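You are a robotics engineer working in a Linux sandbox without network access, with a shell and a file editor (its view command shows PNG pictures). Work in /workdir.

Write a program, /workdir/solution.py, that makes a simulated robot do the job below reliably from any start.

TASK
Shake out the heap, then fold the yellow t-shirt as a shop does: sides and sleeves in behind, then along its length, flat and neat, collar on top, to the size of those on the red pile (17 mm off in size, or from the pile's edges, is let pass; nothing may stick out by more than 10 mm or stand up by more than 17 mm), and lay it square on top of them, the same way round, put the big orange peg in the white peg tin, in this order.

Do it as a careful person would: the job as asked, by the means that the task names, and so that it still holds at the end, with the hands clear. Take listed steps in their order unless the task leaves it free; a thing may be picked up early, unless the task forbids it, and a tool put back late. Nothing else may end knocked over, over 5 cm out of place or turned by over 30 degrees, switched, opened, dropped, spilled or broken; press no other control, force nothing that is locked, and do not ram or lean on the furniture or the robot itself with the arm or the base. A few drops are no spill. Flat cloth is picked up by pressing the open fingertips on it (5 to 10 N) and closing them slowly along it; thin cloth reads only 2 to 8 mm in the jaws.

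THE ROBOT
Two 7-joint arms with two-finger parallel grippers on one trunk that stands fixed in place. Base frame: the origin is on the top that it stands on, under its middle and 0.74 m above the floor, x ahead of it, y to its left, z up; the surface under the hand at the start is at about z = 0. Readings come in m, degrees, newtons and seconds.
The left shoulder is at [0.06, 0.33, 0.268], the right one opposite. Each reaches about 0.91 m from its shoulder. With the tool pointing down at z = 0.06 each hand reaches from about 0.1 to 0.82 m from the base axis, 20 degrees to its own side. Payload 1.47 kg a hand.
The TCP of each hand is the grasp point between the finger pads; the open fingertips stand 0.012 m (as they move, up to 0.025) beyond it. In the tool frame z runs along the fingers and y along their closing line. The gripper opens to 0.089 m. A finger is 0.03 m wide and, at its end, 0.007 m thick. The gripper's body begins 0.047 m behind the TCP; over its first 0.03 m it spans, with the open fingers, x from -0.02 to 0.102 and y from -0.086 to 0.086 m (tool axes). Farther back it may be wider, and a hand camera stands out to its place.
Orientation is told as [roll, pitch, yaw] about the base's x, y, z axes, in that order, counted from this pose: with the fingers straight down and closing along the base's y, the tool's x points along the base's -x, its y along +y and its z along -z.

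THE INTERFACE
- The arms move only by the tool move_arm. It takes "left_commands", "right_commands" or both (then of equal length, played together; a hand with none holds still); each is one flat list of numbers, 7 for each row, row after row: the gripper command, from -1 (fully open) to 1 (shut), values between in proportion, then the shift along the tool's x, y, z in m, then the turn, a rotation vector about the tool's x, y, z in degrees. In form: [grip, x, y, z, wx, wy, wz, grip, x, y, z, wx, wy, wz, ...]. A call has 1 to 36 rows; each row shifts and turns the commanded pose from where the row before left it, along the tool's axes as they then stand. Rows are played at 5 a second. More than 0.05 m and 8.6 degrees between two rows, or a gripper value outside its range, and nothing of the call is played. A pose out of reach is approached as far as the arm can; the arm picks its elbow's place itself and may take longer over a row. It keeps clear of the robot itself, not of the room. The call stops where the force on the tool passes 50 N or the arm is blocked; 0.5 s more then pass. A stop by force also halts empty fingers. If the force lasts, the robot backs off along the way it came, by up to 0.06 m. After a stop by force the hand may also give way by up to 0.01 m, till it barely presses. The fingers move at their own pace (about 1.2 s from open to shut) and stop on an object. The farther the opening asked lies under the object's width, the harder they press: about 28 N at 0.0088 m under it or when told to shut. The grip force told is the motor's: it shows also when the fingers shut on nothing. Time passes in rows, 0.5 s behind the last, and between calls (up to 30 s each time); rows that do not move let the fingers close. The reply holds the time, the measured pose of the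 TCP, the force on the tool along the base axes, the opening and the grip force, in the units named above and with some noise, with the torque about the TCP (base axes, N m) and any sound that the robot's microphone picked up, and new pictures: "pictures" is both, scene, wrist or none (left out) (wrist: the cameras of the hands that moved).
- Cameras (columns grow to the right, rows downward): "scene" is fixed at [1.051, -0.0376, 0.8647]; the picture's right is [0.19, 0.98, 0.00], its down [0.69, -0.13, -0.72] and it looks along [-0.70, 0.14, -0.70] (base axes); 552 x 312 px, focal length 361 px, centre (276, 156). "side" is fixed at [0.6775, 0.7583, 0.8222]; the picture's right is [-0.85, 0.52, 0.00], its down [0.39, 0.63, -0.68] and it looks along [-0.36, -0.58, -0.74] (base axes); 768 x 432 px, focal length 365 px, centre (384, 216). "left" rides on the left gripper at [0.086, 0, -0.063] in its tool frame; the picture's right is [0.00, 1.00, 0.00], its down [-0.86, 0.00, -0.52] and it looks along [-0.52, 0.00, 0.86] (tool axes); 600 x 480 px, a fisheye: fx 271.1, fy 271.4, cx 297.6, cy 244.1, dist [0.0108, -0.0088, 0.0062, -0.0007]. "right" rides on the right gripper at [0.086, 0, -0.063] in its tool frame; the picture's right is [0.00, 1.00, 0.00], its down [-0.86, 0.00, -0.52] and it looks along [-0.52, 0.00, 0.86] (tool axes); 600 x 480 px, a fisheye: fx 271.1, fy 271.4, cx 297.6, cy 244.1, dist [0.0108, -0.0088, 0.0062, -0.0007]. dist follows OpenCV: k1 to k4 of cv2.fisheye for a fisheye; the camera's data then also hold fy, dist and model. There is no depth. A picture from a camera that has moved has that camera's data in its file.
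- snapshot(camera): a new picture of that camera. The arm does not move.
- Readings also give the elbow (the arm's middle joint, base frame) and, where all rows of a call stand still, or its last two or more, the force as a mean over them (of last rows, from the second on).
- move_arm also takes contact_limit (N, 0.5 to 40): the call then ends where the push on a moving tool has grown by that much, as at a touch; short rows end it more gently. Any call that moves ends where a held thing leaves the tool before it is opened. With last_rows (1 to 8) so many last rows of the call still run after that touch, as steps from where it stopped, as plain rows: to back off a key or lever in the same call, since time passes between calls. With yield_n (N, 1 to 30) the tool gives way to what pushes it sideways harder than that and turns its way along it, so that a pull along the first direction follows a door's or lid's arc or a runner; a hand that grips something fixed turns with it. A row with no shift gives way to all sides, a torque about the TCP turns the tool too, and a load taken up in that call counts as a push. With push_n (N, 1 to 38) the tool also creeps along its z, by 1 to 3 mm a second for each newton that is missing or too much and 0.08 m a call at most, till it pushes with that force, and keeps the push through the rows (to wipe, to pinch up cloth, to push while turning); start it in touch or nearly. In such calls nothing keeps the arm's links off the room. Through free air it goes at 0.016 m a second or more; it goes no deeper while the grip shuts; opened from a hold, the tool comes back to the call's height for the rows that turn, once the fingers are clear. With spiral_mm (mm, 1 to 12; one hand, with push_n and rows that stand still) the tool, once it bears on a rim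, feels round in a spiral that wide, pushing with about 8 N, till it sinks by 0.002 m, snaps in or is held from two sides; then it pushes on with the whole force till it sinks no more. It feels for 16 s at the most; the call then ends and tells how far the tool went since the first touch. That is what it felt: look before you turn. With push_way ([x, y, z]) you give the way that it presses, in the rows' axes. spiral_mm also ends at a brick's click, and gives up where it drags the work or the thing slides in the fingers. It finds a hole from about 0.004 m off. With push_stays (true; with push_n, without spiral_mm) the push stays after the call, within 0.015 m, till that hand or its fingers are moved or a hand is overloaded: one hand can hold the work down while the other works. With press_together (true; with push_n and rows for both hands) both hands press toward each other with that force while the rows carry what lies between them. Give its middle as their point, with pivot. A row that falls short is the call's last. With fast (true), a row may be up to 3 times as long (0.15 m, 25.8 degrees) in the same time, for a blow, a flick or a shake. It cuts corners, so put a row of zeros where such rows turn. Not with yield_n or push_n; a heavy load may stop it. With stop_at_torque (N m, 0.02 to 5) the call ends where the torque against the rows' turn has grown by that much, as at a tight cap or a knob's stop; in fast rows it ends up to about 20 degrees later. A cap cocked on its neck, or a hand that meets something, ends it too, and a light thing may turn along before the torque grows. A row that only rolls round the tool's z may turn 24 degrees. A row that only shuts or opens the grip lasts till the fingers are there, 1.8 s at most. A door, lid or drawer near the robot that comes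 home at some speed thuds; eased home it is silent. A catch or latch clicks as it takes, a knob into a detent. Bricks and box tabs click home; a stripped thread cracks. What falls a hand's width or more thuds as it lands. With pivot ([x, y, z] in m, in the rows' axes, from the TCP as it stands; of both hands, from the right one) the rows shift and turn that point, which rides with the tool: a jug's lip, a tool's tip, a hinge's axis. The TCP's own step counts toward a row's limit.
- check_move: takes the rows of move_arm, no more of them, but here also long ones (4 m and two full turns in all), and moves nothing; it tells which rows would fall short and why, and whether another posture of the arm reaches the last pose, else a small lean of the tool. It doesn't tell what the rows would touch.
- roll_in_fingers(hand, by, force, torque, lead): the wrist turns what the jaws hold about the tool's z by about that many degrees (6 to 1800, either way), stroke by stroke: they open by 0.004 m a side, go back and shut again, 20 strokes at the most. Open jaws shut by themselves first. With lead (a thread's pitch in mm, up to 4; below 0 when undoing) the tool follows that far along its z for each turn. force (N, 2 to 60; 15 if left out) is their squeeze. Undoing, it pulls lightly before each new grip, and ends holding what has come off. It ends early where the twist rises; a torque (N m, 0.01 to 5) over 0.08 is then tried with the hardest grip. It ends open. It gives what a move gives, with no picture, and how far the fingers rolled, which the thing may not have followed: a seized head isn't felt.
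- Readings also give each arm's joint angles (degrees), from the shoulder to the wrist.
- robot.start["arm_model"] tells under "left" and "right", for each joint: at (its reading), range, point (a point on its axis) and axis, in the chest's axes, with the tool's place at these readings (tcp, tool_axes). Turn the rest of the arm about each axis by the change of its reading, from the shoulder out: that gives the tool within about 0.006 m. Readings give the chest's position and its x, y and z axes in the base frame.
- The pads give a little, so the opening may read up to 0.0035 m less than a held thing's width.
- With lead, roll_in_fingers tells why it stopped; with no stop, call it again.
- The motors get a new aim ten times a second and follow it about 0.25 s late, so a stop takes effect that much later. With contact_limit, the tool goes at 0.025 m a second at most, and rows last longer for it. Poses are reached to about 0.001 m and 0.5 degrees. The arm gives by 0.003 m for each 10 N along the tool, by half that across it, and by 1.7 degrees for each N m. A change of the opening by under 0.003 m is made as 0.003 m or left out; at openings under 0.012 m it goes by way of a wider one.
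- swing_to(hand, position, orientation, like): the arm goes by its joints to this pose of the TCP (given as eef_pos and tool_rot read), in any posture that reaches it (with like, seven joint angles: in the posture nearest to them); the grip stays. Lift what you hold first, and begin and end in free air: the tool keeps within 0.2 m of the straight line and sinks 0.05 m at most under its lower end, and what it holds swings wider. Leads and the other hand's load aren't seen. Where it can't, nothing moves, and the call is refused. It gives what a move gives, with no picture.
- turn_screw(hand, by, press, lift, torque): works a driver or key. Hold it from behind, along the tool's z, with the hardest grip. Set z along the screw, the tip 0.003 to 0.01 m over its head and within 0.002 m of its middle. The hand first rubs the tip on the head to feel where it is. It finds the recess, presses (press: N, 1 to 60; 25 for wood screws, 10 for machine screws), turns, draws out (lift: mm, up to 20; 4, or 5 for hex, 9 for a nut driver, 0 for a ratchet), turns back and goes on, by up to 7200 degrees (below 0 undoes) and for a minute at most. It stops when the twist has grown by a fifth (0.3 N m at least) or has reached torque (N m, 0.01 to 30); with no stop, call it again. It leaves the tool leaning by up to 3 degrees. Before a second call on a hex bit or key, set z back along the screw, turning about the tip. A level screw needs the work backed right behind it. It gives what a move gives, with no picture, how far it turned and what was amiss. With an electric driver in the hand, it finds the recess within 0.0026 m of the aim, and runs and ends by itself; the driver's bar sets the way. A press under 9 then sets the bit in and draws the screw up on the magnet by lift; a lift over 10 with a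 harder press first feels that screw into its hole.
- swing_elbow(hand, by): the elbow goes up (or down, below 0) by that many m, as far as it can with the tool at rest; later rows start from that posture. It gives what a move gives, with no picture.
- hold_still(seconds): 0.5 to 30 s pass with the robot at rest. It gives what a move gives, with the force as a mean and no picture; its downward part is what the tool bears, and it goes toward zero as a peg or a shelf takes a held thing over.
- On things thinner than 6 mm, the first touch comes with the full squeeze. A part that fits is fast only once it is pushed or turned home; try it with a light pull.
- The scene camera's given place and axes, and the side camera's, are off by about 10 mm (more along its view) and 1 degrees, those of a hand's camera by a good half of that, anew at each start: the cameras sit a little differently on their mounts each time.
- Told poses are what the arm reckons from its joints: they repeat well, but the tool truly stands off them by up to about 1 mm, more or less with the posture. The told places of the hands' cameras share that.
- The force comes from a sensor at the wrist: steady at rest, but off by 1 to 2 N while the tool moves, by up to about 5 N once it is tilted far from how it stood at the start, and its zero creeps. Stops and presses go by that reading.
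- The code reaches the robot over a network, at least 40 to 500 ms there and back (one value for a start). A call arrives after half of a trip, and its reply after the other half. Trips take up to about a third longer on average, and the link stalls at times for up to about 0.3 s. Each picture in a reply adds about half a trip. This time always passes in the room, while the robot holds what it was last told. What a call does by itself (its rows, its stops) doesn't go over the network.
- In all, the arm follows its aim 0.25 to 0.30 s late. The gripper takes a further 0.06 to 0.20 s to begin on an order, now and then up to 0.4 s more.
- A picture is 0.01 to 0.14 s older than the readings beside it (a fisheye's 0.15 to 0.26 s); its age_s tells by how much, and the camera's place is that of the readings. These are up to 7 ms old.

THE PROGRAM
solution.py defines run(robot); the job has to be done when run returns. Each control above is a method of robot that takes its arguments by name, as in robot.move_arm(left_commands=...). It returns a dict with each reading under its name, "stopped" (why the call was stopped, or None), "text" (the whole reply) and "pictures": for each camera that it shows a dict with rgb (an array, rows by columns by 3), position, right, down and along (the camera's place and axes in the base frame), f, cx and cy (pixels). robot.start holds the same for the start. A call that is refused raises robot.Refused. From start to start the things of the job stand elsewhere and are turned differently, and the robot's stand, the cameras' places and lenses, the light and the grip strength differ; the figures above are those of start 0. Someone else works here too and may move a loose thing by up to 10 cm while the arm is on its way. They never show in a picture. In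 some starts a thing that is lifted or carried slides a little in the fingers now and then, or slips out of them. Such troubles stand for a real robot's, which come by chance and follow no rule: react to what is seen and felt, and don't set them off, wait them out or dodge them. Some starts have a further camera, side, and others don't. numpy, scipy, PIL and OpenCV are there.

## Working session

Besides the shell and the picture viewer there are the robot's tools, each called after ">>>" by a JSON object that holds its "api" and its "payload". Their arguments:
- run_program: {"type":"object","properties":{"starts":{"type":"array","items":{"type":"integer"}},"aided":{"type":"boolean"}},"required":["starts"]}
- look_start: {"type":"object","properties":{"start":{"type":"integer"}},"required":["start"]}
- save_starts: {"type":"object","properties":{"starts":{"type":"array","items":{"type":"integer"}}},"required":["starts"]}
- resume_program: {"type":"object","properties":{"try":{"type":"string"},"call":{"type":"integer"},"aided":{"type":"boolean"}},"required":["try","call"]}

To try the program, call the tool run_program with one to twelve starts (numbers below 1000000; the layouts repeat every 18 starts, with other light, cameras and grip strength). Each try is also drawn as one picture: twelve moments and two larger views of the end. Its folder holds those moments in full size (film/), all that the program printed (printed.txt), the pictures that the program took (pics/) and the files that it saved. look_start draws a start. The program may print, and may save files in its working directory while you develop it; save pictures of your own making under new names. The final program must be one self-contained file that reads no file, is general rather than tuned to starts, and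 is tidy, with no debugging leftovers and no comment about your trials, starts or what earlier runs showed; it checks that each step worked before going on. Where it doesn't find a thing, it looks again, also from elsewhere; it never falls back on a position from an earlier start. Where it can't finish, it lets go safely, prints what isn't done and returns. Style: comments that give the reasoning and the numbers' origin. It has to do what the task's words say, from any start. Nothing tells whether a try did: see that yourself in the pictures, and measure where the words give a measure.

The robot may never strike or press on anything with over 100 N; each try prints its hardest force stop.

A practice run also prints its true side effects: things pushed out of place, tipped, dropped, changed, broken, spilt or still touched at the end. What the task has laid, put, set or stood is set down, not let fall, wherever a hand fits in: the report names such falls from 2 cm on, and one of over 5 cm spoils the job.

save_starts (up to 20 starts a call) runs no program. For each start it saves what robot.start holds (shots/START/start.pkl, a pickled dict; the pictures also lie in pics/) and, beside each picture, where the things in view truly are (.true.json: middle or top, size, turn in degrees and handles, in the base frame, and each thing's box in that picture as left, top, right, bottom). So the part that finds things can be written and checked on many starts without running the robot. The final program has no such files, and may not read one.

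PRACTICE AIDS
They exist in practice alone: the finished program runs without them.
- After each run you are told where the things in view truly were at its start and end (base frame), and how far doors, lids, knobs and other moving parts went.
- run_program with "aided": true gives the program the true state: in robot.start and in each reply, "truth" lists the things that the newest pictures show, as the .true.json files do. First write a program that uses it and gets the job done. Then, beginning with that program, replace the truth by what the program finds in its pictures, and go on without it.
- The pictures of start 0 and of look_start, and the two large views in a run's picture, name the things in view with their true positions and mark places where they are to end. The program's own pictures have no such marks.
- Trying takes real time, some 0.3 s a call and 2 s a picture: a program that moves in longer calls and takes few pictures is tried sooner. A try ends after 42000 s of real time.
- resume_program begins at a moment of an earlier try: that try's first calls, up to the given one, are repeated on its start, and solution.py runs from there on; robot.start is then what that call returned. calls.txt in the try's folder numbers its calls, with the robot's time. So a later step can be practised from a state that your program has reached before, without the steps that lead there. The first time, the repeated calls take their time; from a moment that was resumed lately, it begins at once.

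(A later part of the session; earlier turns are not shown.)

>>> {"api": "run_program", "payload": {"starts": [2,5,6,10,11,12,14,17]}}

```text
start 2: the program ran to its end; ended at 146 s after 43 calls; force stops 0; side effects: none; picture: runs/012_start2/film.png
truly, at the start (base frame, m): yellow t-shirt middle [0.523, 0.472, 0.032], its own corners (two of the hem, then the upper outer ends) [[0.444, 0.482, 0.001], [0.517, 0.477, 0.001], [0.553, 0.366, 0.001], [0.483, 0.558, 0.001]], the middle of its top edge [0.601, 0.435, 0.005], 21% lying open; big orange peg middle [0.212, -0.23, 0.008], turned 10.0 degrees; white peg tin top [0.324, -0.349, 0.004], turned 161.0 degrees; orange hand towel middle [0.74, 0.152, 0.573], its own corners [[0.736, 0.301, 0.428], [0.722, 0.008, 0.423], [0.743, 0.004, 0.432], [0.748, 0.301, 0.427]], 5% lying open
truly, at the end (base frame, m): yellow t-shirt middle [0.523, 0.472, 0.032], its own corners (two of the hem, then the upper outer ends) [[0.444, 0.482, 0.001], [0.517, 0.477, 0.001], [0.553, 0.366, 0.001], [0.483, 0.558, 0.001]], the middle of its top edge [0.601, 0.435, 0.005], 21% lying open; big orange peg middle [0.16, -0.264, 0.008], turned 18.0 degrees; white peg tin top [0.324, -0.349, 0.004], turned 161.0 degrees; white peg tin middle [0.324, -0.349, 0.03], turned -109.0 degrees; teal swim shorts middle [0.495, -0.371, 0.031], its own corners (two of the hem, then the upper outer ends) [[0.452, -0.339, 0.001], [0.481, -0.451, 0.001], [0.528, -0.413, 0.004], [0.549, -0.378, 0.001]], the middle of its top edge [0.605, -0.394, 0.02], 24% lying open; folded red t-shirt middle [0.206, 0.546, 0.031], turned -82.0 degrees; folded red t-shirt middle [0.199, 0.551, 0.01], turned -84.0 degrees
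           ~^^^^
  File "solution.py", line 967, in put_peg_away
    move.to(tin + UP * 0.065).play()
            ~~~~^~~~~~~~~~~~
TypeError: unsupported operand type(s) for +: 'NoneType' and 'float'

real 347 calls 43

start 5: the program ran to its end; ended at 152 s after 43 calls; force stops 0; side effects: ws peg is still touched; picture: runs/012_start5/film.png
truly, at the start (base frame, m): yellow t-shirt middle [0.596, 0.315, 0.032], its own corners (two of the hem, then the upper outer ends) [[0.518, 0.305, 0.001], [0.589, 0.318, 0.001], [0.653, 0.221, 0.001], [0.536, 0.388, 0.001]], the middle of its top edge [0.682, 0.299, 0.005], 21% lying open; big orange peg middle [0.311, -0.439, 0.008], turned 1.0 degrees; white peg tin top [0.341, -0.543, 0.004], turned 21.0 degrees
truly, at the end (base frame, m): yellow t-shirt middle [0.596, 0.315, 0.032], its own corners (two of the hem, then the upper outer ends) [[0.518, 0.305, 0.001], [0.589, 0.318, 0.001], [0.653, 0.221, 0.001], [0.536, 0.388, 0.001]], the middle of its top edge [0.682, 0.299, 0.005], 21% lying open; big orange peg middle [0.34, -0.543, 0.125], turned 1.0 degrees; white peg tin top [0.341, -0.543, 0.004], turned 21.0 degrees; white peg tin middle [0.341, -0.543, 0.03], turned 111.0 degrees; folded red t-shirt middle [0.32, 0.402, 0.031], turned -95.0 degrees; teal swim shorts middle [0.595, -0.521, 0.031], its own corners (two of the hem, then the upper outer ends) [[0.552, -0.489, 0.001], [0.581, -0.601, 0.001], [0.628, -0.563, 0.004], [0.648, -0.529, 0.001]], the middle of its top edge [0.705, -0.544, 0.02], 24% lying open; folded red t-shirt middle [0.314, 0.408, 0.01], turned -98.0 degrees
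           ~^^^^
  File "solution.py", line 967, in put_peg_away
    move.to(tin + UP * 0.065).play()
            ~~~~^~~~~~~~~~~~
TypeError: unsupported operand type(s) for +: 'NoneType' and 'float'

real 356 calls 43

start 6: the program ran to its end; ended at 194 s after 66 calls; force stops 0; side effects: none; picture: runs/012_start6/film.png
truly, at the start (base frame, m): yellow t-shirt middle [0.579, 0.568, 0.032], its own corners (two of the hem, then the upper outer ends) [[0.5, 0.558, 0.001], [0.572, 0.571, 0.001], [0.635, 0.473, 0.001], [0.519, 0.641, 0.001]], the middle of its top edge [0.664, 0.551, 0.005], 21% lying open; big orange peg middle [0.312, -0.164, 0.008], turned -1.0 degrees; white peg tin top [0.39, -0.268, 0.004], turned 177.0 degrees; white peg tin middle [0.39, -0.268, 0.03], turned -93.0 degrees; teal swim shorts middle [0.595, -0.271, 0.031], its own corners (two of the hem, then the upper outer ends) [[0.552, -0.239, 0.001], [0.581, -0.351, 0.001], [0.628, -0.313, 0.004], [0.649, -0.279, 0.001]], the middle of its top edge [0.705, -0.294, 0.02], 24% lying open
truly, at the end (base frame, m): yellow t-shirt middle [0.579, 0.568, 0.032], its own corners (two of the hem, then the upper outer ends) [[0.5, 0.558, 0.001], [0.572, 0.571, 0.001], [0.635, 0.473, 0.001], [0.519, 0.641, 0.001]], the middle of its top edge [0.664, 0.551, 0.005], 21% lying open; big orange peg middle [0.312, -0.164, 0.008], turned -1.0 degrees; white peg tin top [0.39, -0.268, 0.004], turned 177.0 degrees; teal swim shorts middle [0.595, -0.271, 0.031], its own corners (two of the hem, then the upper outer ends) [[0.552, -0.239, 0.001], [0.581, -0.351, 0.001], [0.628, -0.313, 0.004], [0.649, -0.279, 0.001]], the middle of its top edge [0.705, -0.294, 0.02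], 24% lying open; white peg tin middle [0.39, -0.268, 0.03], turned -93.0 degrees; folded red t-shirt middle [0.359, 0.661, 0.031], turned -92.0 degrees; folded red t-shirt middle [0.353, 0.667, 0.01], turned -95.0 degrees
FAIL hem a hand fell short of its place
FAIL peg the peg is not in sight
real 506 calls 66

start 10: the program ran to its end; ended at 162 s after 48 calls; force stops 0; side effects: none; picture: runs/012_start10/film.png
truly, at the start (base frame, m): yellow t-shirt middle [0.442, 0.661, 0.032], its own corners (two of the hem, then the upper outer ends) [[0.364, 0.646, 0.001], [0.435, 0.663, 0.001], [0.503, 0.569, 0.001], [0.378, 0.73, 0.001]], the middle of its top edge [0.528, 0.649, 0.005], 20% lying open; big orange peg middle [0.155, -0.18, 0.008], turned -3.0 degrees; white peg tin top [0.266, -0.276, 0.004], turned 161.0 degrees; folded red t-shirt middle [0.167, 0.646, 0.031], turned -90.0 degrees; folded red t-shirt middle [0.161, 0.651, 0.01], turned -92.0 degrees; teal swim shorts middle [0.445, -0.27, 0.031], its own corners (two of the hem, then the upper outer ends) [[0.402, -0.239, 0.001], [0.432, -0.351, 0.001], [0.478, -0.312, 0.004], [0.499, -0.278, 0.001]], the middle of its top edge [0.555, -0.294, 0.02], 24% lying open; white peg tin middle [0.266, -0.276, 0.03], turned -109.0 degrees; orange hand towel middle [0.69, 0.253, 0.573], its own corners [[0.686, 0.402, 0.428], [0.672, 0.108, 0.423], [0.693, 0.104, 0.432], [0.698, 0.401, 0.427]], 5% lying open
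truly, at the end (base frame, m): yellow t-shirt middle [0.442, 0.661, 0.032], its own corners (two of the hem, then the upper outer ends) [[0.364, 0.646, 0.001], [0.435, 0.663, 0.001], [0.503, 0.569, 0.001], [0.378, 0.73, 0.001]], the middle of its top edge [0.528, 0.649, 0.005], 20% lying open; big orange peg middle [0.271, -0.255, 0.038], turned -143.0 degrees; white peg tin top [0.266, -0.275, 0.004], turned 161.0 degrees; white peg tin middle [0.266, -0.275, 0.03], turned -109.0 degrees; teal swim shorts middle [0.446, -0.248, 0.027], its own corners (two of the hem, then the upper outer ends) [[0.409, -0.211, 0.001], [0.431, -0.35, 0.001], [0.473, -0.3, 0.004], [0.497, -0.271, 0.001]], the middle of its top edge [0.552, -0.293, 0.024], 25% lying open; folded red t-shirt middle [0.167, 0.646, 0.031], turned -90.0 degrees; folded red t-shirt middle [0.161, 0.651, 0.01], turned -92.0 degrees
FAIL hem a hand fell short of its place
FAIL collar a hand fell short of its place
real 424 calls 48

start 11: the program ran to its end; ended at 148 s after 46 calls; force stops 0; side effects: ws peg is still touched; picture: runs/012_start11/film.png
truly, at the start (base frame, m): yellow t-shirt middle [0.585, 0.316, 0.032], its own corners (two of the hem, then the upper outer ends) [[0.507, 0.331, 0.001], [0.58, 0.321, 0.001], [0.61, 0.209, 0.001], [0.55, 0.404, 0.001]], the middle of its top edge [0.661, 0.274, 0.005], 21% lying open; big orange peg middle [0.297, -0.511, 0.008], turned -9.0 degrees; white peg tin top [0.368, -0.626, 0.004], turned 142.0 degrees; folded red t-shirt middle [0.345, 0.264, 0.031], turned -94.0 degrees; white peg tin middle [0.368, -0.626, 0.03], turned -128.0 degrees; folded red t-shirt middle [0.339, 0.27, 0.01], turned -96.0 degrees
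truly, at the end (base frame, m): yellow t-shirt middle [0.585, 0.316, 0.032], its own corners (two of the hem, then the upper outer ends) [[0.507, 0.331, 0.001], [0.58, 0.321, 0.001], [0.61, 0.209, 0.001], [0.55, 0.404, 0.001]], the middle of its top edge [0.661, 0.274, 0.005], 21% lying open; big orange peg middle [0.367, -0.626, 0.126], turned -8.0 degrees; white peg tin top [0.368, -0.626, 0.004], turned 142.0 degrees; white peg tin middle [0.368, -0.626, 0.03], turned -128.0 degrees; teal swim shorts middle [0.595, -0.621, 0.031], its own corners (two of the hem, then the upper outer ends) [[0.552, -0.589, 0.001], [0.581, -0.701, 0.001], [0.628, -0.663, 0.004], [0.648, -0.629, 0.001]], the middle of its top edge [0.705, -0.644, 0.02], 24% lying open; folded red t-shirt middle [0.345, 0.264, 0.031], turned -94.0 degrees; folded red t-shirt middle [0.339, 0.27, 0.01], turned -96.0 degrees
FAIL side-1 a hand fell short of its place
FAIL collar a hand fell short of its place
           ~^^^^
  File "solution.py", line 967, in put_peg_away
    move.to(tin + UP * 0.065).play()
            ~~~~^~~~~~~~~~~~
TypeError: unsupported operand type(s) for +: 'NoneType' and 'float'

real 352 calls 46

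start 12: the program ran to its end; ended at 151 s after 45 calls; force stops 0; side effects: ws peg is still touched; picture: runs/012_start12/film.png
truly, at the start (base frame, m): yellow t-shirt middle [0.559, 0.18, 0.032], its own corners (two of the hem, then the upper outer ends) [[0.48, 0.173, 0.001], [0.552, 0.184, 0.001], [0.612, 0.083, 0.001], [0.501, 0.255, 0.001]], the middle of its top edge [0.643, 0.161, 0.005], 21% lying open; big orange peg middle [0.259, -0.538, 0.008], turned -23.0 degrees; white peg tin top [0.297, -0.671, 0.004], turned -124.0 degrees; white peg tin middle [0.297, -0.671, 0.03], turned -34.0 degrees; orange hand towel middle [0.79, -0.148, 0.573], its own corners [[0.786, 0.001, 0.428], [0.772, -0.292, 0.423], [0.793, -0.296, 0.432], [0.798, 0.001, 0.427]], 5% lying open; folded red t-shirt middle [0.301, 0.196, 0.031], turned -77.0 degrees; folded red t-shirt middle [0.293, 0.2, 0.01], turned -79.0 degrees
truly, at the end (base frame, m): yellow t-shirt middle [0.559, 0.18, 0.032], its own corners (two of the hem, then the upper outer ends) [[0.48, 0.173, 0.001], [0.552, 0.184, 0.001], [0.612, 0.083, 0.001], [0.501, 0.255, 0.001]], the middle of its top edge [0.643, 0.161, 0.005], 21% lying open; big orange peg middle [0.297, -0.669, 0.124], turned -24.0 degrees; white peg tin top [0.297, -0.671, 0.004], turned -124.0 degrees; white peg tin middle [0.297, -0.671, 0.03], turned -34.0 degrees; teal swim shorts middle [0.545, -0.671, 0.031], its own corners (two of the hem, then the upper outer ends) [[0.502, -0.639, 0.001], [0.531, -0.751, 0.001], [0.578, -0.713, 0.004], [0.598, -0.678, 0.001]], the middle of its top edge [0.655, -0.694, 0.02], 24% lying open; folded red t-shirt middle [0.301, 0.196, 0.031], turned -77.0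 degrees; folded red t-shirt middle [0.293, 0.2, 0.01], turned -79.0 degrees
FAIL collar a hand fell short of its place
FAIL stack a hand fell short of its place
           ~^^^^
  File "solution.py", line 967, in put_peg_away
    move.to(tin + UP * 0.065).play()
            ~~~~^~~~~~~~~~~~
TypeError: unsupported operand type(s) for +: 'NoneType' and 'float'

real 357 calls 45

start 14: the program ran to its end; ended at 173 s after 56 calls; force stops 0; side effects: ws peg is still touched; picture: runs/012_start14/film.png
truly, at the start (base frame, m): yellow t-shirt middle [0.526, 0.562, 0.032], its own corners (two of the hem, then the upper outer ends) [[0.447, 0.559, 0.001], [0.519, 0.566, 0.001], [0.574, 0.463, 0.001], [0.472, 0.64, 0.001]], the middle of its top edge [0.61, 0.538, 0.005], 21% lying open; big orange peg middle [0.201, -0.185, 0.008], turned -3.0 degrees; white peg tin top [0.3, -0.32, 0.004], turned -145.0 degrees; folded red t-shirt middle [0.24, 0.601, 0.031], turned -82.0 degrees; folded red t-shirt middle [0.233, 0.606, 0.01], turned -85.0 degrees; teal swim shorts middle [0.495, -0.32, 0.031], its own corners (two of the hem, then the upper outer ends) [[0.452, -0.289, 0.001], [0.482, -0.401, 0.001], [0.528, -0.362, 0.004], [0.549, -0.328, 0.001]], the middle of its top edge [0.605, -0.344, 0.02], 24% lying open; white peg tin middle [0.3, -0.32, 0.03], turned -55.0 degrees
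truly, at the end (base frame, m): yellow t-shirt middle [0.526, 0.562, 0.032], its own corners (two of the hem, then the upper outer ends) [[0.447, 0.559, 0.001], [0.519, 0.566, 0.001], [0.574, 0.463, 0.001], [0.472, 0.64, 0.001]], the middle of its top edge [0.61, 0.538, 0.005], 21% lying open; big orange peg middle [0.3, -0.318, 0.124], turned -2.0 degrees; white peg tin top [0.3, -0.32, 0.004], turned -145.0 degrees; white peg tin middle [0.3, -0.32, 0.03], turned -55.0 degrees; teal swim shorts middle [0.495, -0.32, 0.031], its own corners (two of the hem, then the upper outer ends) [[0.452, -0.289, 0.001], [0.482, -0.401, 0.001], [0.528, -0.362, 0.004], [0.549, -0.328, 0.001]], the middle of its top edge [0.605, -0.344, 0.02], 24% lying open; folded red t-shirt middle [0.24, 0.601, 0.031], turned -82.0 degrees; folded red t-shirt middle [0.233, 0.606, 0.01], turned -85.0 degrees
           ~^^^^
  File "solution.py", line 967, in put_peg_away
    move.to(tin + UP * 0.065).play()
            ~~~~^~~~~~~~~~~~
TypeError: unsupported operand type(s) for +: 'NoneType' and 'float'

real 424 calls 56

start 17: the program ran to its end; ended at 148 s after 46 calls; force stops 0; side effects: ws peg is still touched; picture: runs/012_start17/film.png
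truly, at the start (base frame, m): yellow t-shirt middle [0.557, 0.663, 0.032], its own corners (two of the hem, then the upper outer ends) [[0.479, 0.651, 0.001], [0.55, 0.666, 0.001], [0.616, 0.57, 0.001], [0.495, 0.734, 0.001]], the middle of its top edge [0.643, 0.649, 0.005], 20% lying open; big orange peg middle [0.257, -0.135, 0.008], turned -9.0 degrees; white peg tin top [0.315, -0.302, 0.004], turned -172.0 degrees; folded red t-shirt middle [0.289, 0.621, 0.031], turned -61.0 degrees; folded red t-shirt middle [0.281, 0.623, 0.01], turned -64.0 degrees; teal swim shorts middle [0.545, -0.271, 0.031], its own corners (two of the hem, then the upper outer ends) [[0.502, -0.239, 0.001], [0.531, -0.351, 0.001], [0.578, -0.313, 0.004], [0.599, -0.278, 0.001]], the middle of its top edge [0.655, -0.294, 0.02], 24% lying open
truly, at the end (base frame, m): yellow t-shirt middle [0.557, 0.663, 0.032], its own corners (two of the hem, then the upper outer ends) [[0.479, 0.651, 0.001], [0.55, 0.666, 0.001], [0.616, 0.57, 0.001], [0.495, 0.734, 0.001]], the middle of its top edge [0.643, 0.649, 0.005], 20% lying open; big orange peg middle [0.315, -0.302, 0.125], turned -9.0 degrees; white peg tin top [0.315, -0.302, 0.004], turned -172.0 degrees; white peg tin middle [0.315, -0.302, 0.03], turned -82.0 degrees; teal swim shorts middle [0.545, -0.271, 0.031], its own corners (two of the hem, then the upper outer ends) [[0.502, -0.239, 0.001], [0.531, -0.351, 0.001], [0.578, -0.313, 0.004], [0.599, -0.278, 0.001]], the middle of its top edge [0.655, -0.294, 0.02], 24% lying open; folded red t-shirt middle [0.289, 0.621, 0.031], turned -61.0 degrees; folded red t-shirt middle [0.281, 0.623, 0.01], turned -64.0 degrees
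FAIL hem a hand fell short of its place
FAIL collar a hand fell short of its place
           ~^^^^
  File "solution.py", line 967, in put_peg_away
    move.to(tin + UP * 0.065).play()
            ~~~~^~~~~~~~~~~~
TypeError: unsupported operand type(s) for +: 'NoneType' and 'float'

real 344 calls 46
```

```bash
cd /workdir; for s in 6 10 11 12 17; do echo "=== $s"; grep STOCK runs/012_start$s/log.txt | cut -c1-40; grep -B7 '^FAIL' runs/012_start$s/log.txt | cut -c1-330 | grep -v KEEP; done; echo; tail -32 runs/012_start2/log.txt | head -20 | cut -c1-200
```

```text
=== 6
   STOCK lane 0.105 xe 0.726 {'shirt': a
#13 move_ attempt/lay_by_hem t=47.8 (+5.0) real 13 
      l [0.556 0.25  0.297] yaw 90 lean [ 0. -0.] F [-0.4, 0.3, -0.3] o 0.0 q [42, 5, -35, 96, 3, 79, 97]
      r [ 0.556 -0.041  0.298] yaw -90 lean [ 0. -0.] F [-0.2, 0.2, 0.1] o 0.0 q [40, 20, -13, 76, 4, 85, 118]
#14 move_ attempt/lay_by_hem t=51.7 (+3.9) real 9 
      l [0.237 0.25  0.012] yaw 90 lean [ 0. -0.] F [0.2, 0.4, -0.2] o 0.0 q [51, -41, -47, 181, -48, 40, 143]
      r [ 0.223 -0.039  0.007] yaw -90 lean [-0. -0.] F [0.0, 0.3, 0.1] o 0.0 q [57, 0, 3, 157, 0, 24, 151]
      > left hand out of reach, approached as far as the arm can: row 11 (row 11: the arm would meet the robot's body; short by 0.015 m and 0.0 degrees)
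FAIL hem a hand fell short of its place
--
      r [ 0.33  -0.409  0.22 ] yaw -90 lean [ -0. -30.] F [-0.3, 0.5, 0.9] o 0.0889 q [51, -47, -32, 149, -47, 93, 128]
#64 move_ search/views_of t=190.6 (+2.0) real 5 
      r [ 0.5  -0.48  0.26] yaw -90 lean [ -0. -22.] F [-0.3, 0.2, 0.5] o 0.0889 q [67, -18, -67, 116, -40, 76, 103]
#65 move_ search/views_of t=192.1 (+1.5) real 5 
      r [ 0.53 -0.41  0.22] yaw -90 lean [ -0. -30.] F [-0.7, 0.1, 0.8] o 0.0889 q [73, 5, -70, 116, -28, 67, 106]
FAIL peg the peg is not in sight
=== 10
   STOCK lane 0.095 xe 0.586 {'shirt': a
#13 move_ attempt/lay_by_hem t=46.6 (+4.5) real 11 
      l [0.541 0.239 0.298] yaw 90 lean [ 0. -0.] F [0.1, -0.1, 0.2] o 0.0 q [38, 2, -28, 100, 1, 79, 100]
      r [ 0.541 -0.051  0.297] yaw -90 lean [-0.  0.] F [0.0, -0.3, 0.3] o 0.0 q [41, 16, -13, 82, 4, 83, 118]
#14 move_ attempt/lay_by_hem t=49.9 (+3.3) real 8 
      l [0.23  0.24  0.015] yaw 90 lean [0. 0.] F [-0.1, -0.1, 0.3] o 0.0 q [55, -43, -48, 181, -49, 42, 147]
      r [ 0.209 -0.05   0.006] yaw -90 lean [-0.  0.] F [0.1, -0.1, -0.1] o 0.0 q [56, -3, 6, 160, 1, 22, 151]
      > left hand out of reach, approached as far as the arm can: row 11 (row 11: the arm would meet the robot's body; short by 0.022 m and 1.0 degrees)
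FAIL hem a hand fell short of its place
--
#23 move_ fold_length/take t=86.2 (+3.8) real 8 
      l [0.53  0.166 0.008] yaw 90 lean [0. 0.] F [-0.1, 0.0, 0.0] o 0.0 q [57, 30, -39, 121, 29, 39, 89]
      r [0.53  0.023 0.008] yaw -90 lean [-0. -0.] F [0.2, -0.2, -0.1] o 0.0 q [50, 38, -15, 99, 13, 45, 119]
#24 move_ attempt/fold_length t=91.0 (+4.8) real 12 
      l [0.161 0.165 0.024] yaw 90 lean [0. 0.] F [-0.1, -0.1, 0.0] o 0.0402 q [84, -46, -44, 181, -45, 45, 176]
      r [0.153 0.022 0.026] yaw -90 lean [ 0. -0.] F [0.2, -0.1, -0.2] o 0.0402 q [76, 0, -1, 151, 0, 29, 165]
      > left hand out of reach, approached as far as the arm can: row 17 (row 17: joint 4, 7 at its end (1 is at the shoulder); short by 0.008 m and 0.0 degrees)
FAIL collar a hand fell short of its place
=== 11
   STOCK lane -0.080 xe 0.733 {'shirt': 
      l [0.39 0.05 0.26] yaw 90 lean [-0. 12.] F [0.6, 0.3, -1.3] o 0.0889 q [54, -1, -9, 108, -8, 82, 137]
      r [ 0.39  -0.209  0.261] yaw -90 lean [ -0. -12.] F [0.1, 0.5, -0.3] o 0.0889 q [130, 48, -123, 126, 26, 85, 84]
== side-1
#19 move_ fold_side/take t=70.6 (+4.2) real 8 
      l [ 0.455 -0.268  0.07 ] yaw -0 lean [ 1. -1.] F [0.2, 0.6, -0.5] o 0.0385 q [60, 61, -7, 46, 6, 72, 54]
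      r [ 0.218 -0.241  0.075] yaw 0 lean [-0. -1.] F [0.2, 0.1, 0.3] o 0.0377 q [160, 90, -120, 175, 60, 93, -16]
      > right hand out of reach, approached as far as the arm can: row 17 (row 17: the arm would meet the robot's body; short by 0.003 m and 0.0 degrees)
FAIL side-1 a hand fell short of its place
--
#24 move_ fold_length/take t=84.6 (+3.6) real 7 
      l [ 0.542 -0.008  0.007] yaw 90 lean [0. 0.] F [0.0, -0.1, -0.3] o 0.0 q [49, 38, -17, 98, 14, 45, 116]
      r [ 0.545 -0.151  0.008] yaw -90 lean [ 0. -0.] F [0.2, 0.0, -0.1] o 0.0 q [84, 67, -77, 112, 72, 70, 67]
#25 move_ attempt/fold_length t=89.3 (+4.7) real 12 
      l [ 0.17  -0.007  0.028] yaw 90 lean [0. 0.] F [0.3, 0.4, -0.3] o 0.04 q [74, -1, -2, 152, 0, 29, 162]
      r [ 0.174 -0.151  0.026] yaw -90 lean [0. 0.] F [0.2, 0.1, -0.2] o 0.04 q [175, 118, -95, 172, 89, 118, 94]
      > right hand out of reach, approached as far as the arm can: row 17 (row 17: joint 1, 2 at its end (1 is at the shoulder); short by 0.006 m and 0.0 degrees)
FAIL collar a hand fell short of its place
=== 12
   STOCK lane -0.160 xe 0.686 {'shirt': 
#22 move_ fold_length/take t=85.0 (+3.6) real 7 
      l [ 0.545 -0.087  0.008] yaw 90 lean [0. 0.] F [0.2, -0.2, 0.0] o 0.0 q [47, 46, -8, 82, 7, 52, 127]
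      r [ 0.544 -0.231  0.008] yaw -90 lean [-0.  0.] F [0.2, 0.2, 0.7] o 0.0 q [123, -75, -96, 117, -79, 78, 148]
#23 move_ attempt/fold_length t=90.8 (+5.8) real 13 
      l [ 0.167 -0.086  0.028] yaw 90 lean [-0.  0.] F [0.5, -0.3, 0.0] o 0.04 q [74, 10, 2, 137, 0, 33, 166]
      r [ 0.175 -0.231  0.023] yaw -90 lean [-3. -3.] F [0.1, -0.2, 0.1] o 0.04 q [84, -93, -77, 181, -74, 96, 175]
      > right hand out of reach, approached as far as the arm can: row 17 (row 17: joint 4, 7 at its end (1 is at the shoulder); short by 0.007 m and 0.0 degrees)
FAIL collar a hand fell short of its place
--
#34 move_ attempt/stack t=122.4 (+3.2) real 8 
      l [ 0.556 -0.158  0.283] yaw -89 lean [ 8. -8.] F [0.2, -0.3, -0.4] o 0.0 q [42, 40, 5, 51, -3, 79, -44]
#35 move_ attempt/stack t=128.8 (+6.4) real 14 
      l [0.456 0.232 0.289] yaw 104 lean [ 8. -8.] F [0.3, -0.3, -0.4] o 0.0 q [25, -22, -12, 127, 1, 66, 116]
#36 move_ attempt/stack t=132.2 (+3.4) real 9 
      l [0.237 0.178 0.056] yaw 104 lean [ 8. -7.] F [0.3, -0.2, -0.4] o 0.0 q [67, -57, -48, 181, -54, 47, 176]
      > left hand out of reach, approached as far as the arm can: row 12 (row 12: joint 4, 7 at its end (1 is at the shoulder); short by 0.01 m and 0.0 degrees)
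FAIL stack a hand fell short of its place
=== 17
   STOCK lane 0.130 xe 0.686 {'shirt': a
#13 move_ attempt/lay_by_hem t=43.8 (+5.0) real 10 
      l [0.558 0.276 0.295] yaw 90 lean [ 0. -0.] F [0.4, 0.6, 0.0] o 0.0 q [41, 5, -36, 97, 3, 79, 94]
      r [ 0.556 -0.015  0.297] yaw -90 lean [ 0. -0.] F [-0.2, 0.1, -0.2] o 0.0 q [39, 23, -9, 71, 3, 86, 121]
#14 move_ attempt/lay_by_hem t=47.5 (+3.7) real 8 
      l [0.243 0.275 0.014] yaw 90 lean [-1.  0.] F [0.8, 0.2, 0.4] o 0.0 q [46, -43, -50, 181, -50, 43, 137]
      r [ 0.224 -0.016  0.007] yaw -90 lean [ 0. -0.] F [-0.2, -0.1, -0.1] o 0.0 q [56, 3, 6, 153, -2, 24, 154]
      > left hand out of reach, approached as far as the arm can: row 11 (row 11: the arm would meet the robot's body; short by 0.019 m and 1.0 degrees)
FAIL hem a hand fell short of its place
--
#23 move_ fold_length/take t=83.7 (+3.7) real 7 
      l [0.542 0.204 0.006] yaw 90 lean [-0.  0.] F [-0.2, 0.2, 0.5] o 0.0 q [128, -68, -101, 116, -74, 71, 149]
      r [0.544 0.058 0.007] yaw -90 lean [ 0. -0.] F [-0.3, 0.0, 0.0] o 0.0 q [50, 44, -14, 89, 12, 49, 121]
#24 move_ attempt/fold_length t=88.0 (+4.3) real 10 
      l [0.189 0.205 0.016] yaw 90 lean [0. 0.] F [-0.2, 0.5, 0.6] o 0.0399 q [84, -68, -70, 181, -71, 68, 175]
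      r [0.181 0.06  0.021] yaw -90 lean [-0.  0.] F [-0.5, -0.2, -0.2] o 0.0399 q [78, 8, -5, 142, 2, 30, 161]
      > left hand out of reach, approached as far as the arm can: row 16 (row 16: the arm would meet the robot's body; short by 0.008 m and 0.0 degrees)
FAIL collar a hand fell short of its place

#36 move_ views_of/alone t=129.7 (+2.8) real 5 
      l [0.361 0.367 0.261] yaw 90 lean [ 0. -0.] F [0.1, 0.2, -0.1] o 0.0888 q [39, -44, -34, 138, -23, 82, 107]
#37 move_ search/views_of t=132.1 (+2.4) real 7 
      r [ 0.323 -0.331  0.26 ] yaw -90 lean [  0. -22.] F [-0.7, 0.2, 0.1] o 0.0888 q [49, -42, -21, 141, -32, 93, 128]
#38 move_ search/views_of t=133.5 (+1.4) real 5 
      r [ 0.354 -0.259  0.22 ] yaw -90 lean [ -0. -30.] F [-1.1, 0.3, 0.0] o 0.0888 q [53, -22, -16, 136, -29, 86, 136]
#39 move_ search/views_of t=135.3 (+1.8) real 6 
      r [ 0.24  -0.211  0.26 ] yaw -90 lean [  0. -22.] F [-0.7, 0.3, 0.0] o 0.0888 q [60, -38, -6, 140, -16, 96, 146]
#40 move_ search/views_of t=136.7 (+1.4) real 5 
      r [ 0.27 -0.14  0.22] yaw -90 lean [  0. -30.] F [-1.1, 0.4, 0.1] o 0.0888 q [60, -15, -2, 130, -16, 90, 151]
   KEEP 3 ['find_peg'] (array([ 0.209, -0.23 ]), np.float64(0.0011))
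#41 move_ attempt/put_peg_away t=140.4 (+3.7) real 11 
      r [ 0.212 -0.228  0.111] yaw 14 lean [-0.  0.] F [-0.1, 0.1, 0.3] o 0.0449 q [65, -72, -34, 175, -33, 76, 48]
   KEEP 4 ['find_peg'] (array([ 0.332, -0.375]), np.float64(0.0014))
#42 move_ attempt/put_peg_away t=144.4 (+4.0) real 10 
      r [ 0.212 -0.23   0.123] yaw 11 lean [-0. -0.] F [-0.1, 0.1, 0.2] o 0.0079 q [78, -81, -42, 171, -42, 88, 62]
#43 move_ attempt/put_peg_away t=146.2 (+1.8) real 7 
      r [ 0.325 -0.348  0.12 ] yaw 11 lean [-0. -0.] F [-0.1, -0.1, 0.1] o 0.0079 q [69, -82, -62, 157, -60, 93, 38]
Traceback (most recent call last):
  File "solution.py", line 1025, in run
```

```bash
cd /workdir && ls && wc -l src/* exp/* tools/*
```

```text
__pycache__
base.py
exp
job.py
pics
runs
shots
solution.py
src
start0
tools
view
vis.py
   50 src/dev.py
  259 src/p1_motion.py
  359 src/p2_vision.py
  359 src/p3_job.py
   24 exp/dry.py
   54 exp/e005.py
  180 exp/e011.py
   26 exp/reach.py
    4 tools/build.sh
   20 tools/data.py
   32 tools/geo.py
   14 tools/layouts.py
   34 tools/mock.py
   22 tools/mock2.py
   16 tools/montage.py
    3 tools/stage.py
    4 tools/tv.py
 1460 total
```

```bash
cd /workdir && cat src/p1_motion.py
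```

```text
"""Shake out a heaped t-shirt, fold it as a shop does, lay it on the red pile, put the peg in its tin.

Only the two hand cameras are used, since washing hangs in front of the fixed one. Lengths are in m and
angles in degrees, in the base frame, where the table top is z = 0.
"""
import cv2
import numpy as np
from scipy import ndimage
from scipy.spatial import cKDTree
from scipy.spatial.transform import Rotation

UP = np.array([0.0, 0.0, 1.0])
BOTH = ("left", "right")
SIDE = {"left": 1, "right": -1}
SIDES = np.array([1.0, -1.0])


class Setback(Exception):
    """A step did not come off. The hands let go, and the work goes on from a new look."""


def unit(v):
    return v / (np.linalg.norm(v, axis=-1, keepdims=True) + 1e-12)


def flat(v):
    """Points or directions of two or three numbers, laid into the table's plane."""
    v = np.asarray(v, float)
    return np.concatenate([v[..., :2], np.zeros(v.shape[:-1] + (1,))], axis=-1)


def heading(angle):
    angle = np.radians(angle)
    return np.stack([np.cos(angle), np.sin(angle), 0 * angle], axis=-1)


def azimuth(v):
    return np.degrees(np.arctan2(v[..., 1], v[..., 0]))


def wrap(angle, period=360):
    return (angle + period / 2) % period - period / 2


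def column(values):
    """One number for each hand, shaped so that it scales one vector for each hand."""
    return np.reshape(values, (-1, 1))


# ---------------------------------------------------------------------------------------------------------
# Moving. A pose is seven numbers: the place of the shut fingertips, the yaw (the azimuth of the hand's camera
# side), the lean (a level vector, as long as the angle by which the fingers point that way), and the gap.
# ---------------------------------------------------------------------------------------------------------

OPEN = 0.089          # the widest gap of the fingers
TIP = 0.0245          # shut fingertips stand this far beyond the TCP
WRIST = 0.27          # from the TCP back to the wrist, by the arm's model
WRIST_OFFSET = 0.076  # the model's sideways step from the wrist to the forearm
SPAN = (0.11, 0.638)  # from shoulder to forearm's end, a little inside what the elbow's range allows
WRIST_TURN = 160      # the last joint turns 170 degrees either way from the arm's azimuth; 10 are kept in hand
ROW_SHIFT, ROW_TURN = 0.049, 8.5
ROWS_A_CALL = 26
SHOULDER = {hand: np.array([0.06, 0.33 * SIDE[hand], 0.268]) for hand in BOTH}
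HAND_DOWN = np.diag([-1.0, 1.0, -1.0])  # the tool's axes at roll, pitch and yaw 0


def tip_rise(gap):
    """How much higher than shut ones the fingertips stand at this gap: they swing on links of 0.055 m."""
    return TIP + 0.030 - np.sqrt(0.055 ** 2 - (gap / 2 - 0.009) ** 2)


def tool_axes(yaw, lean):
    upright = np.column_stack([heading(yaw), np.cross(-UP, heading(yaw)), -UP])
    return Rotation.from_rotvec(np.cross(-UP, lean), degrees=True).as_matrix() @ upright


def tool_frame(hand, pose):
    """The TCP and the axes for a pose; the hand leans out or in as far as it must to reach it."""
    tip, lean = pose[:3], flat(pose[4:6])
    outward = unit(flat(tip - SHOULDER[hand]))
    for _ in range(100):
        axes = tool_axes(pose[3], lean)
        wrist = tip - (TIP + WRIST) * axes[:, 2] - SHOULDER[hand]
        along = wrist @ axes[:, 2]
        span = np.hypot(np.linalg.norm(wrist - along * axes[:, 2]) - WRIST_OFFSET, along)
        if SPAN[0] < span < SPAN[1]:
            break
        lean = lean + outward * (0.5 if span >= SPAN[1] else -0.5)
    return tip - TIP * axes[:, 2], axes


def row_between(old, new):
    """The shift and the turn, in the old frame's axes, that lead from one tool frame to the next."""
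    turn = Rotation.from_matrix(old[1].T @ new[1]).as_rotvec(degrees=True)
    return old[1].T @ (new[0] - old[0]), turn


def within_turn(hand, place, yaw):
    """The nearest yaw that the last joint can give at this place."""
    arm = azimuth(place - SHOULDER[hand])
    return np.clip(yaw, arm - WRIST_TURN, arm + WRIST_TURN)


class Arms:
    """The robot with its newest readings."""

    def __init__(self, robot):
        self.robot = robot
        self.reading = dict(robot.start)
        self.gap = {hand: OPEN for hand in BOTH}

    def call(self, control, **arguments):
        try:
            reply = getattr(self.robot, control)(**arguments)
        except self.robot.Refused as refusal:
            self.reading.update(self.robot.hold_still(seconds=0.5))
            raise Setback(f"the robot refused a move: {refusal}") from refusal
        self.reading.update(reply)
        return reply

    def frame(self, hand):
        axes = Rotation.from_euler("xyz", self.reading[hand + "_tool_rot"], degrees=True).as_matrix()
        return np.array(self.reading[hand + "_eef_pos"], float), axes @ HAND_DOWN

    def pose(self, hand):
        tcp, axes = self.frame(hand)
        tip = tcp + TIP * axes[:, 2]
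        lean = unit(flat(axes[:, 2])) * np.degrees(np.arccos(np.clip(-axes[2, 2], -1, 1)))
        upright = Rotation.from_rotvec(np.cross(UP, lean), degrees=True).as_matrix() @ axes
        arm = azimuth(tip - SHOULDER[hand])
        return np.r_[tip, arm + wrap(azimuth(upright[:, 0]) - arm), lean[:2], self.gap[hand]]

    def opening(self, hand):
        return self.reading[hand + "_opening"]

    def swing(self, hand, at, yaw, lean):
        """Goes by the joints into the plain elbow-up posture, from which the yaw has its whole range."""
        tcp, axes = tool_frame(hand, np.r_[at, yaw, lean[:2]])
        arm = azimuth(tcp - SHOULDER[hand])
        like = [-SIDE[hand] * arm, -25, 0, 130, 0, 85, SIDE[hand] * (yaw - arm)]
        self.call("swing_to", hand=hand, position=tcp.tolist(), like=[float(q) for q in like],
                  orientation=Rotation.from_matrix(axes @ HAND_DOWN).as_euler("xyz", degrees=True).tolist())

    def move(self, *hands):
        return Move(self, hands)


class Move:
    """A path for one hand, or for two in step. Each argument is one value for all of them or one for each."""

    def __init__(self, arms, hands):
        self.arms, self.hands = arms, hands
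        self.restart()

    def restart(self):
        self.poses = [np.array([self.arms.pose(hand) for hand in self.hands])]
        self.frames = [[self.arms.frame(hand) for hand in self.hands]]

    @property
    def tip(self):
        return self.poses[-1][:, :3]

    @property
    def yaw(self):
        return self.poses[-1][:, 3]

    def to(self, at=None, yaw=None, lean=None, gap=None, rows=1, step=ROW_SHIFT):
        """Goes straight to a pose, in as many rows as the limits of a row ask for."""
        start, goal = self.poses[-1].copy(), self.poses[-1].copy()
        if at is not None:
            goal[:, :3] = at
        if yaw is not None:
            goal[:, 3] = yaw
        if lean is not None:
            goal[:, 4:6] = lean[..., :2]
        if gap is not None:
            start[:, 6] = goal[:, 6] = gap
        far = max(np.linalg.norm((goal - start)[:, :3], axis=1).max() / step,
                  np.abs(goal - start)[:, 3].max() / ROW_TURN)
        least = max(rows, int(np.ceil(far)))
        for rows in range(least, least + 40):
            poses = np.linspace(start, goal, rows + 1)[1:]
            frames = [[tool_frame(hand, pose) for hand, pose in zip(self.hands, row)] for row in poses]
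            steps = [row_between(old, new) for before, after in zip([self.frames[-1]] + frames, frames)
                     for old, new in zip(before, after)]
            if all(np.linalg.norm(shift) <= max(step, ROW_SHIFT) and np.linalg.norm(turn) <= ROW_TURN
                   for shift, turn in steps):
                self.poses += list(poses)
                self.frames += frames
                return self
        raise Setback("a place is out of reach")

    def by(self, shift, **options):
        return self.to(self.tip + shift, **options)

    def wait(self, rows=1):
        return self.to(rows=rows)

    def play(self, pictures="none", **options):
        """Plays the rows so far and returns the last reply; the path then goes on from where the hands are."""
        count = len(self.poses) - 1
        for part in np.array_split(np.arange(count), -(-count // ROWS_A_CALL)):
            commands = {}
            for k, hand in enumerate(self.hands):
                rows = [np.r_[(1 - 2 * self.poses[i + 1][k, 6] / OPEN,
                               *row_between(self.frames[i][k], self.frames[i + 1][k]))] for i in part]
                commands[hand + "_commands"] = np.concatenate(rows).tolist()
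                self.arms.gap[hand] = self.poses[part[-1] + 1][k, 6]
            reply = self.arms.call("move_arm", pictures=pictures if part[-1] == count - 1 else "none",
                                   **commands, **options)
            if reply["stopped"] and "contact_limit" in options:
                break
            short = max(np.linalg.norm(self.arms.frame(hand)[0] - frame[0])
                        for hand, frame in zip(self.hands, self.frames[part[-1] + 1]))
            if reply["stopped"] or short > 0.02:
                raise Setback(reply["stopped"] or "a hand fell short of its place")
        self.restart()
        return reply

    def pinch(self, edge, inward, yaw, inside=0.024, above=0.06, floor=0.0):
        """Takes a cloth's edge, one finger pressing it down at `inside` from the edge, the other beside it.

        The tips go to the floor's height, so the cloth under the inner one makes the 5 to 10 N. The hand
        moves inward while it shuts: that finger stays put, and the outer one pushes the edge up against it.
        """
        gap = inside + 0.012
        middle = flat(edge) + inward * (inside - gap / 2) + UP * floor
        self.to(middle + UP * above, yaw, 0 * UP, gap).to(middle + UP * 0.016)
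        self.to(middle - UP * tip_rise(gap)).wait()
        rows = round(gap / 0.012)
        for k in range(rows):
            lower = tip_rise(max(0.02, gap * (1 - k / rows)))
            self.to(middle + inward * 0.4 * gap * (k + 1) / rows - UP * lower, gap=0)
        return self.wait()

    def fold_over(self, end, lean=0):
        """Carries pinched cloth over to `end` on a tent-shaped way, on which the flap never pulls at its fold."""
        start = self.tip.copy()
        half = np.linalg.norm(flat(end - start), axis=1, keepdims=True) / 2
        rows = max(6, int(np.ceil(half.max() / 0.013)))
        for k in np.arange(1, rows + 1) / rows:
            s = (k + (1 - np.cos(np.pi * k)) / 2) / 2
            height = half * (0.375 * np.sqrt(max(0, 1 - (2 * s - 1) ** 2)) + 0.45 * (1 - abs(2 * s - 1)))
            self.to(start + (end - start) * s + UP * (height + 0.004 * (k < 1)),
                    lean=unit(flat(start - end)) * lean * k)
        return self

    def release(self, way, gap=0.03):
        """Opens, and strokes the bit that stood between the fingers flat along `way` before it rises."""
        self.to(gap=gap).by(way * 0.012 + UP * 0.003).by(way * 0.012 + UP * 0.008)
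        return self.by(way * 0.006 + UP * 0.02).by(UP * 0.045)

    def check_hold(self):
        """Shut fingers read 0 when empty and at least 2 mm on cloth."""
        for hand in self.hands:
            if self.arms.opening(hand) < 0.001:
                raise Setback(f"the {hand} hand holds nothing")
        return self
```

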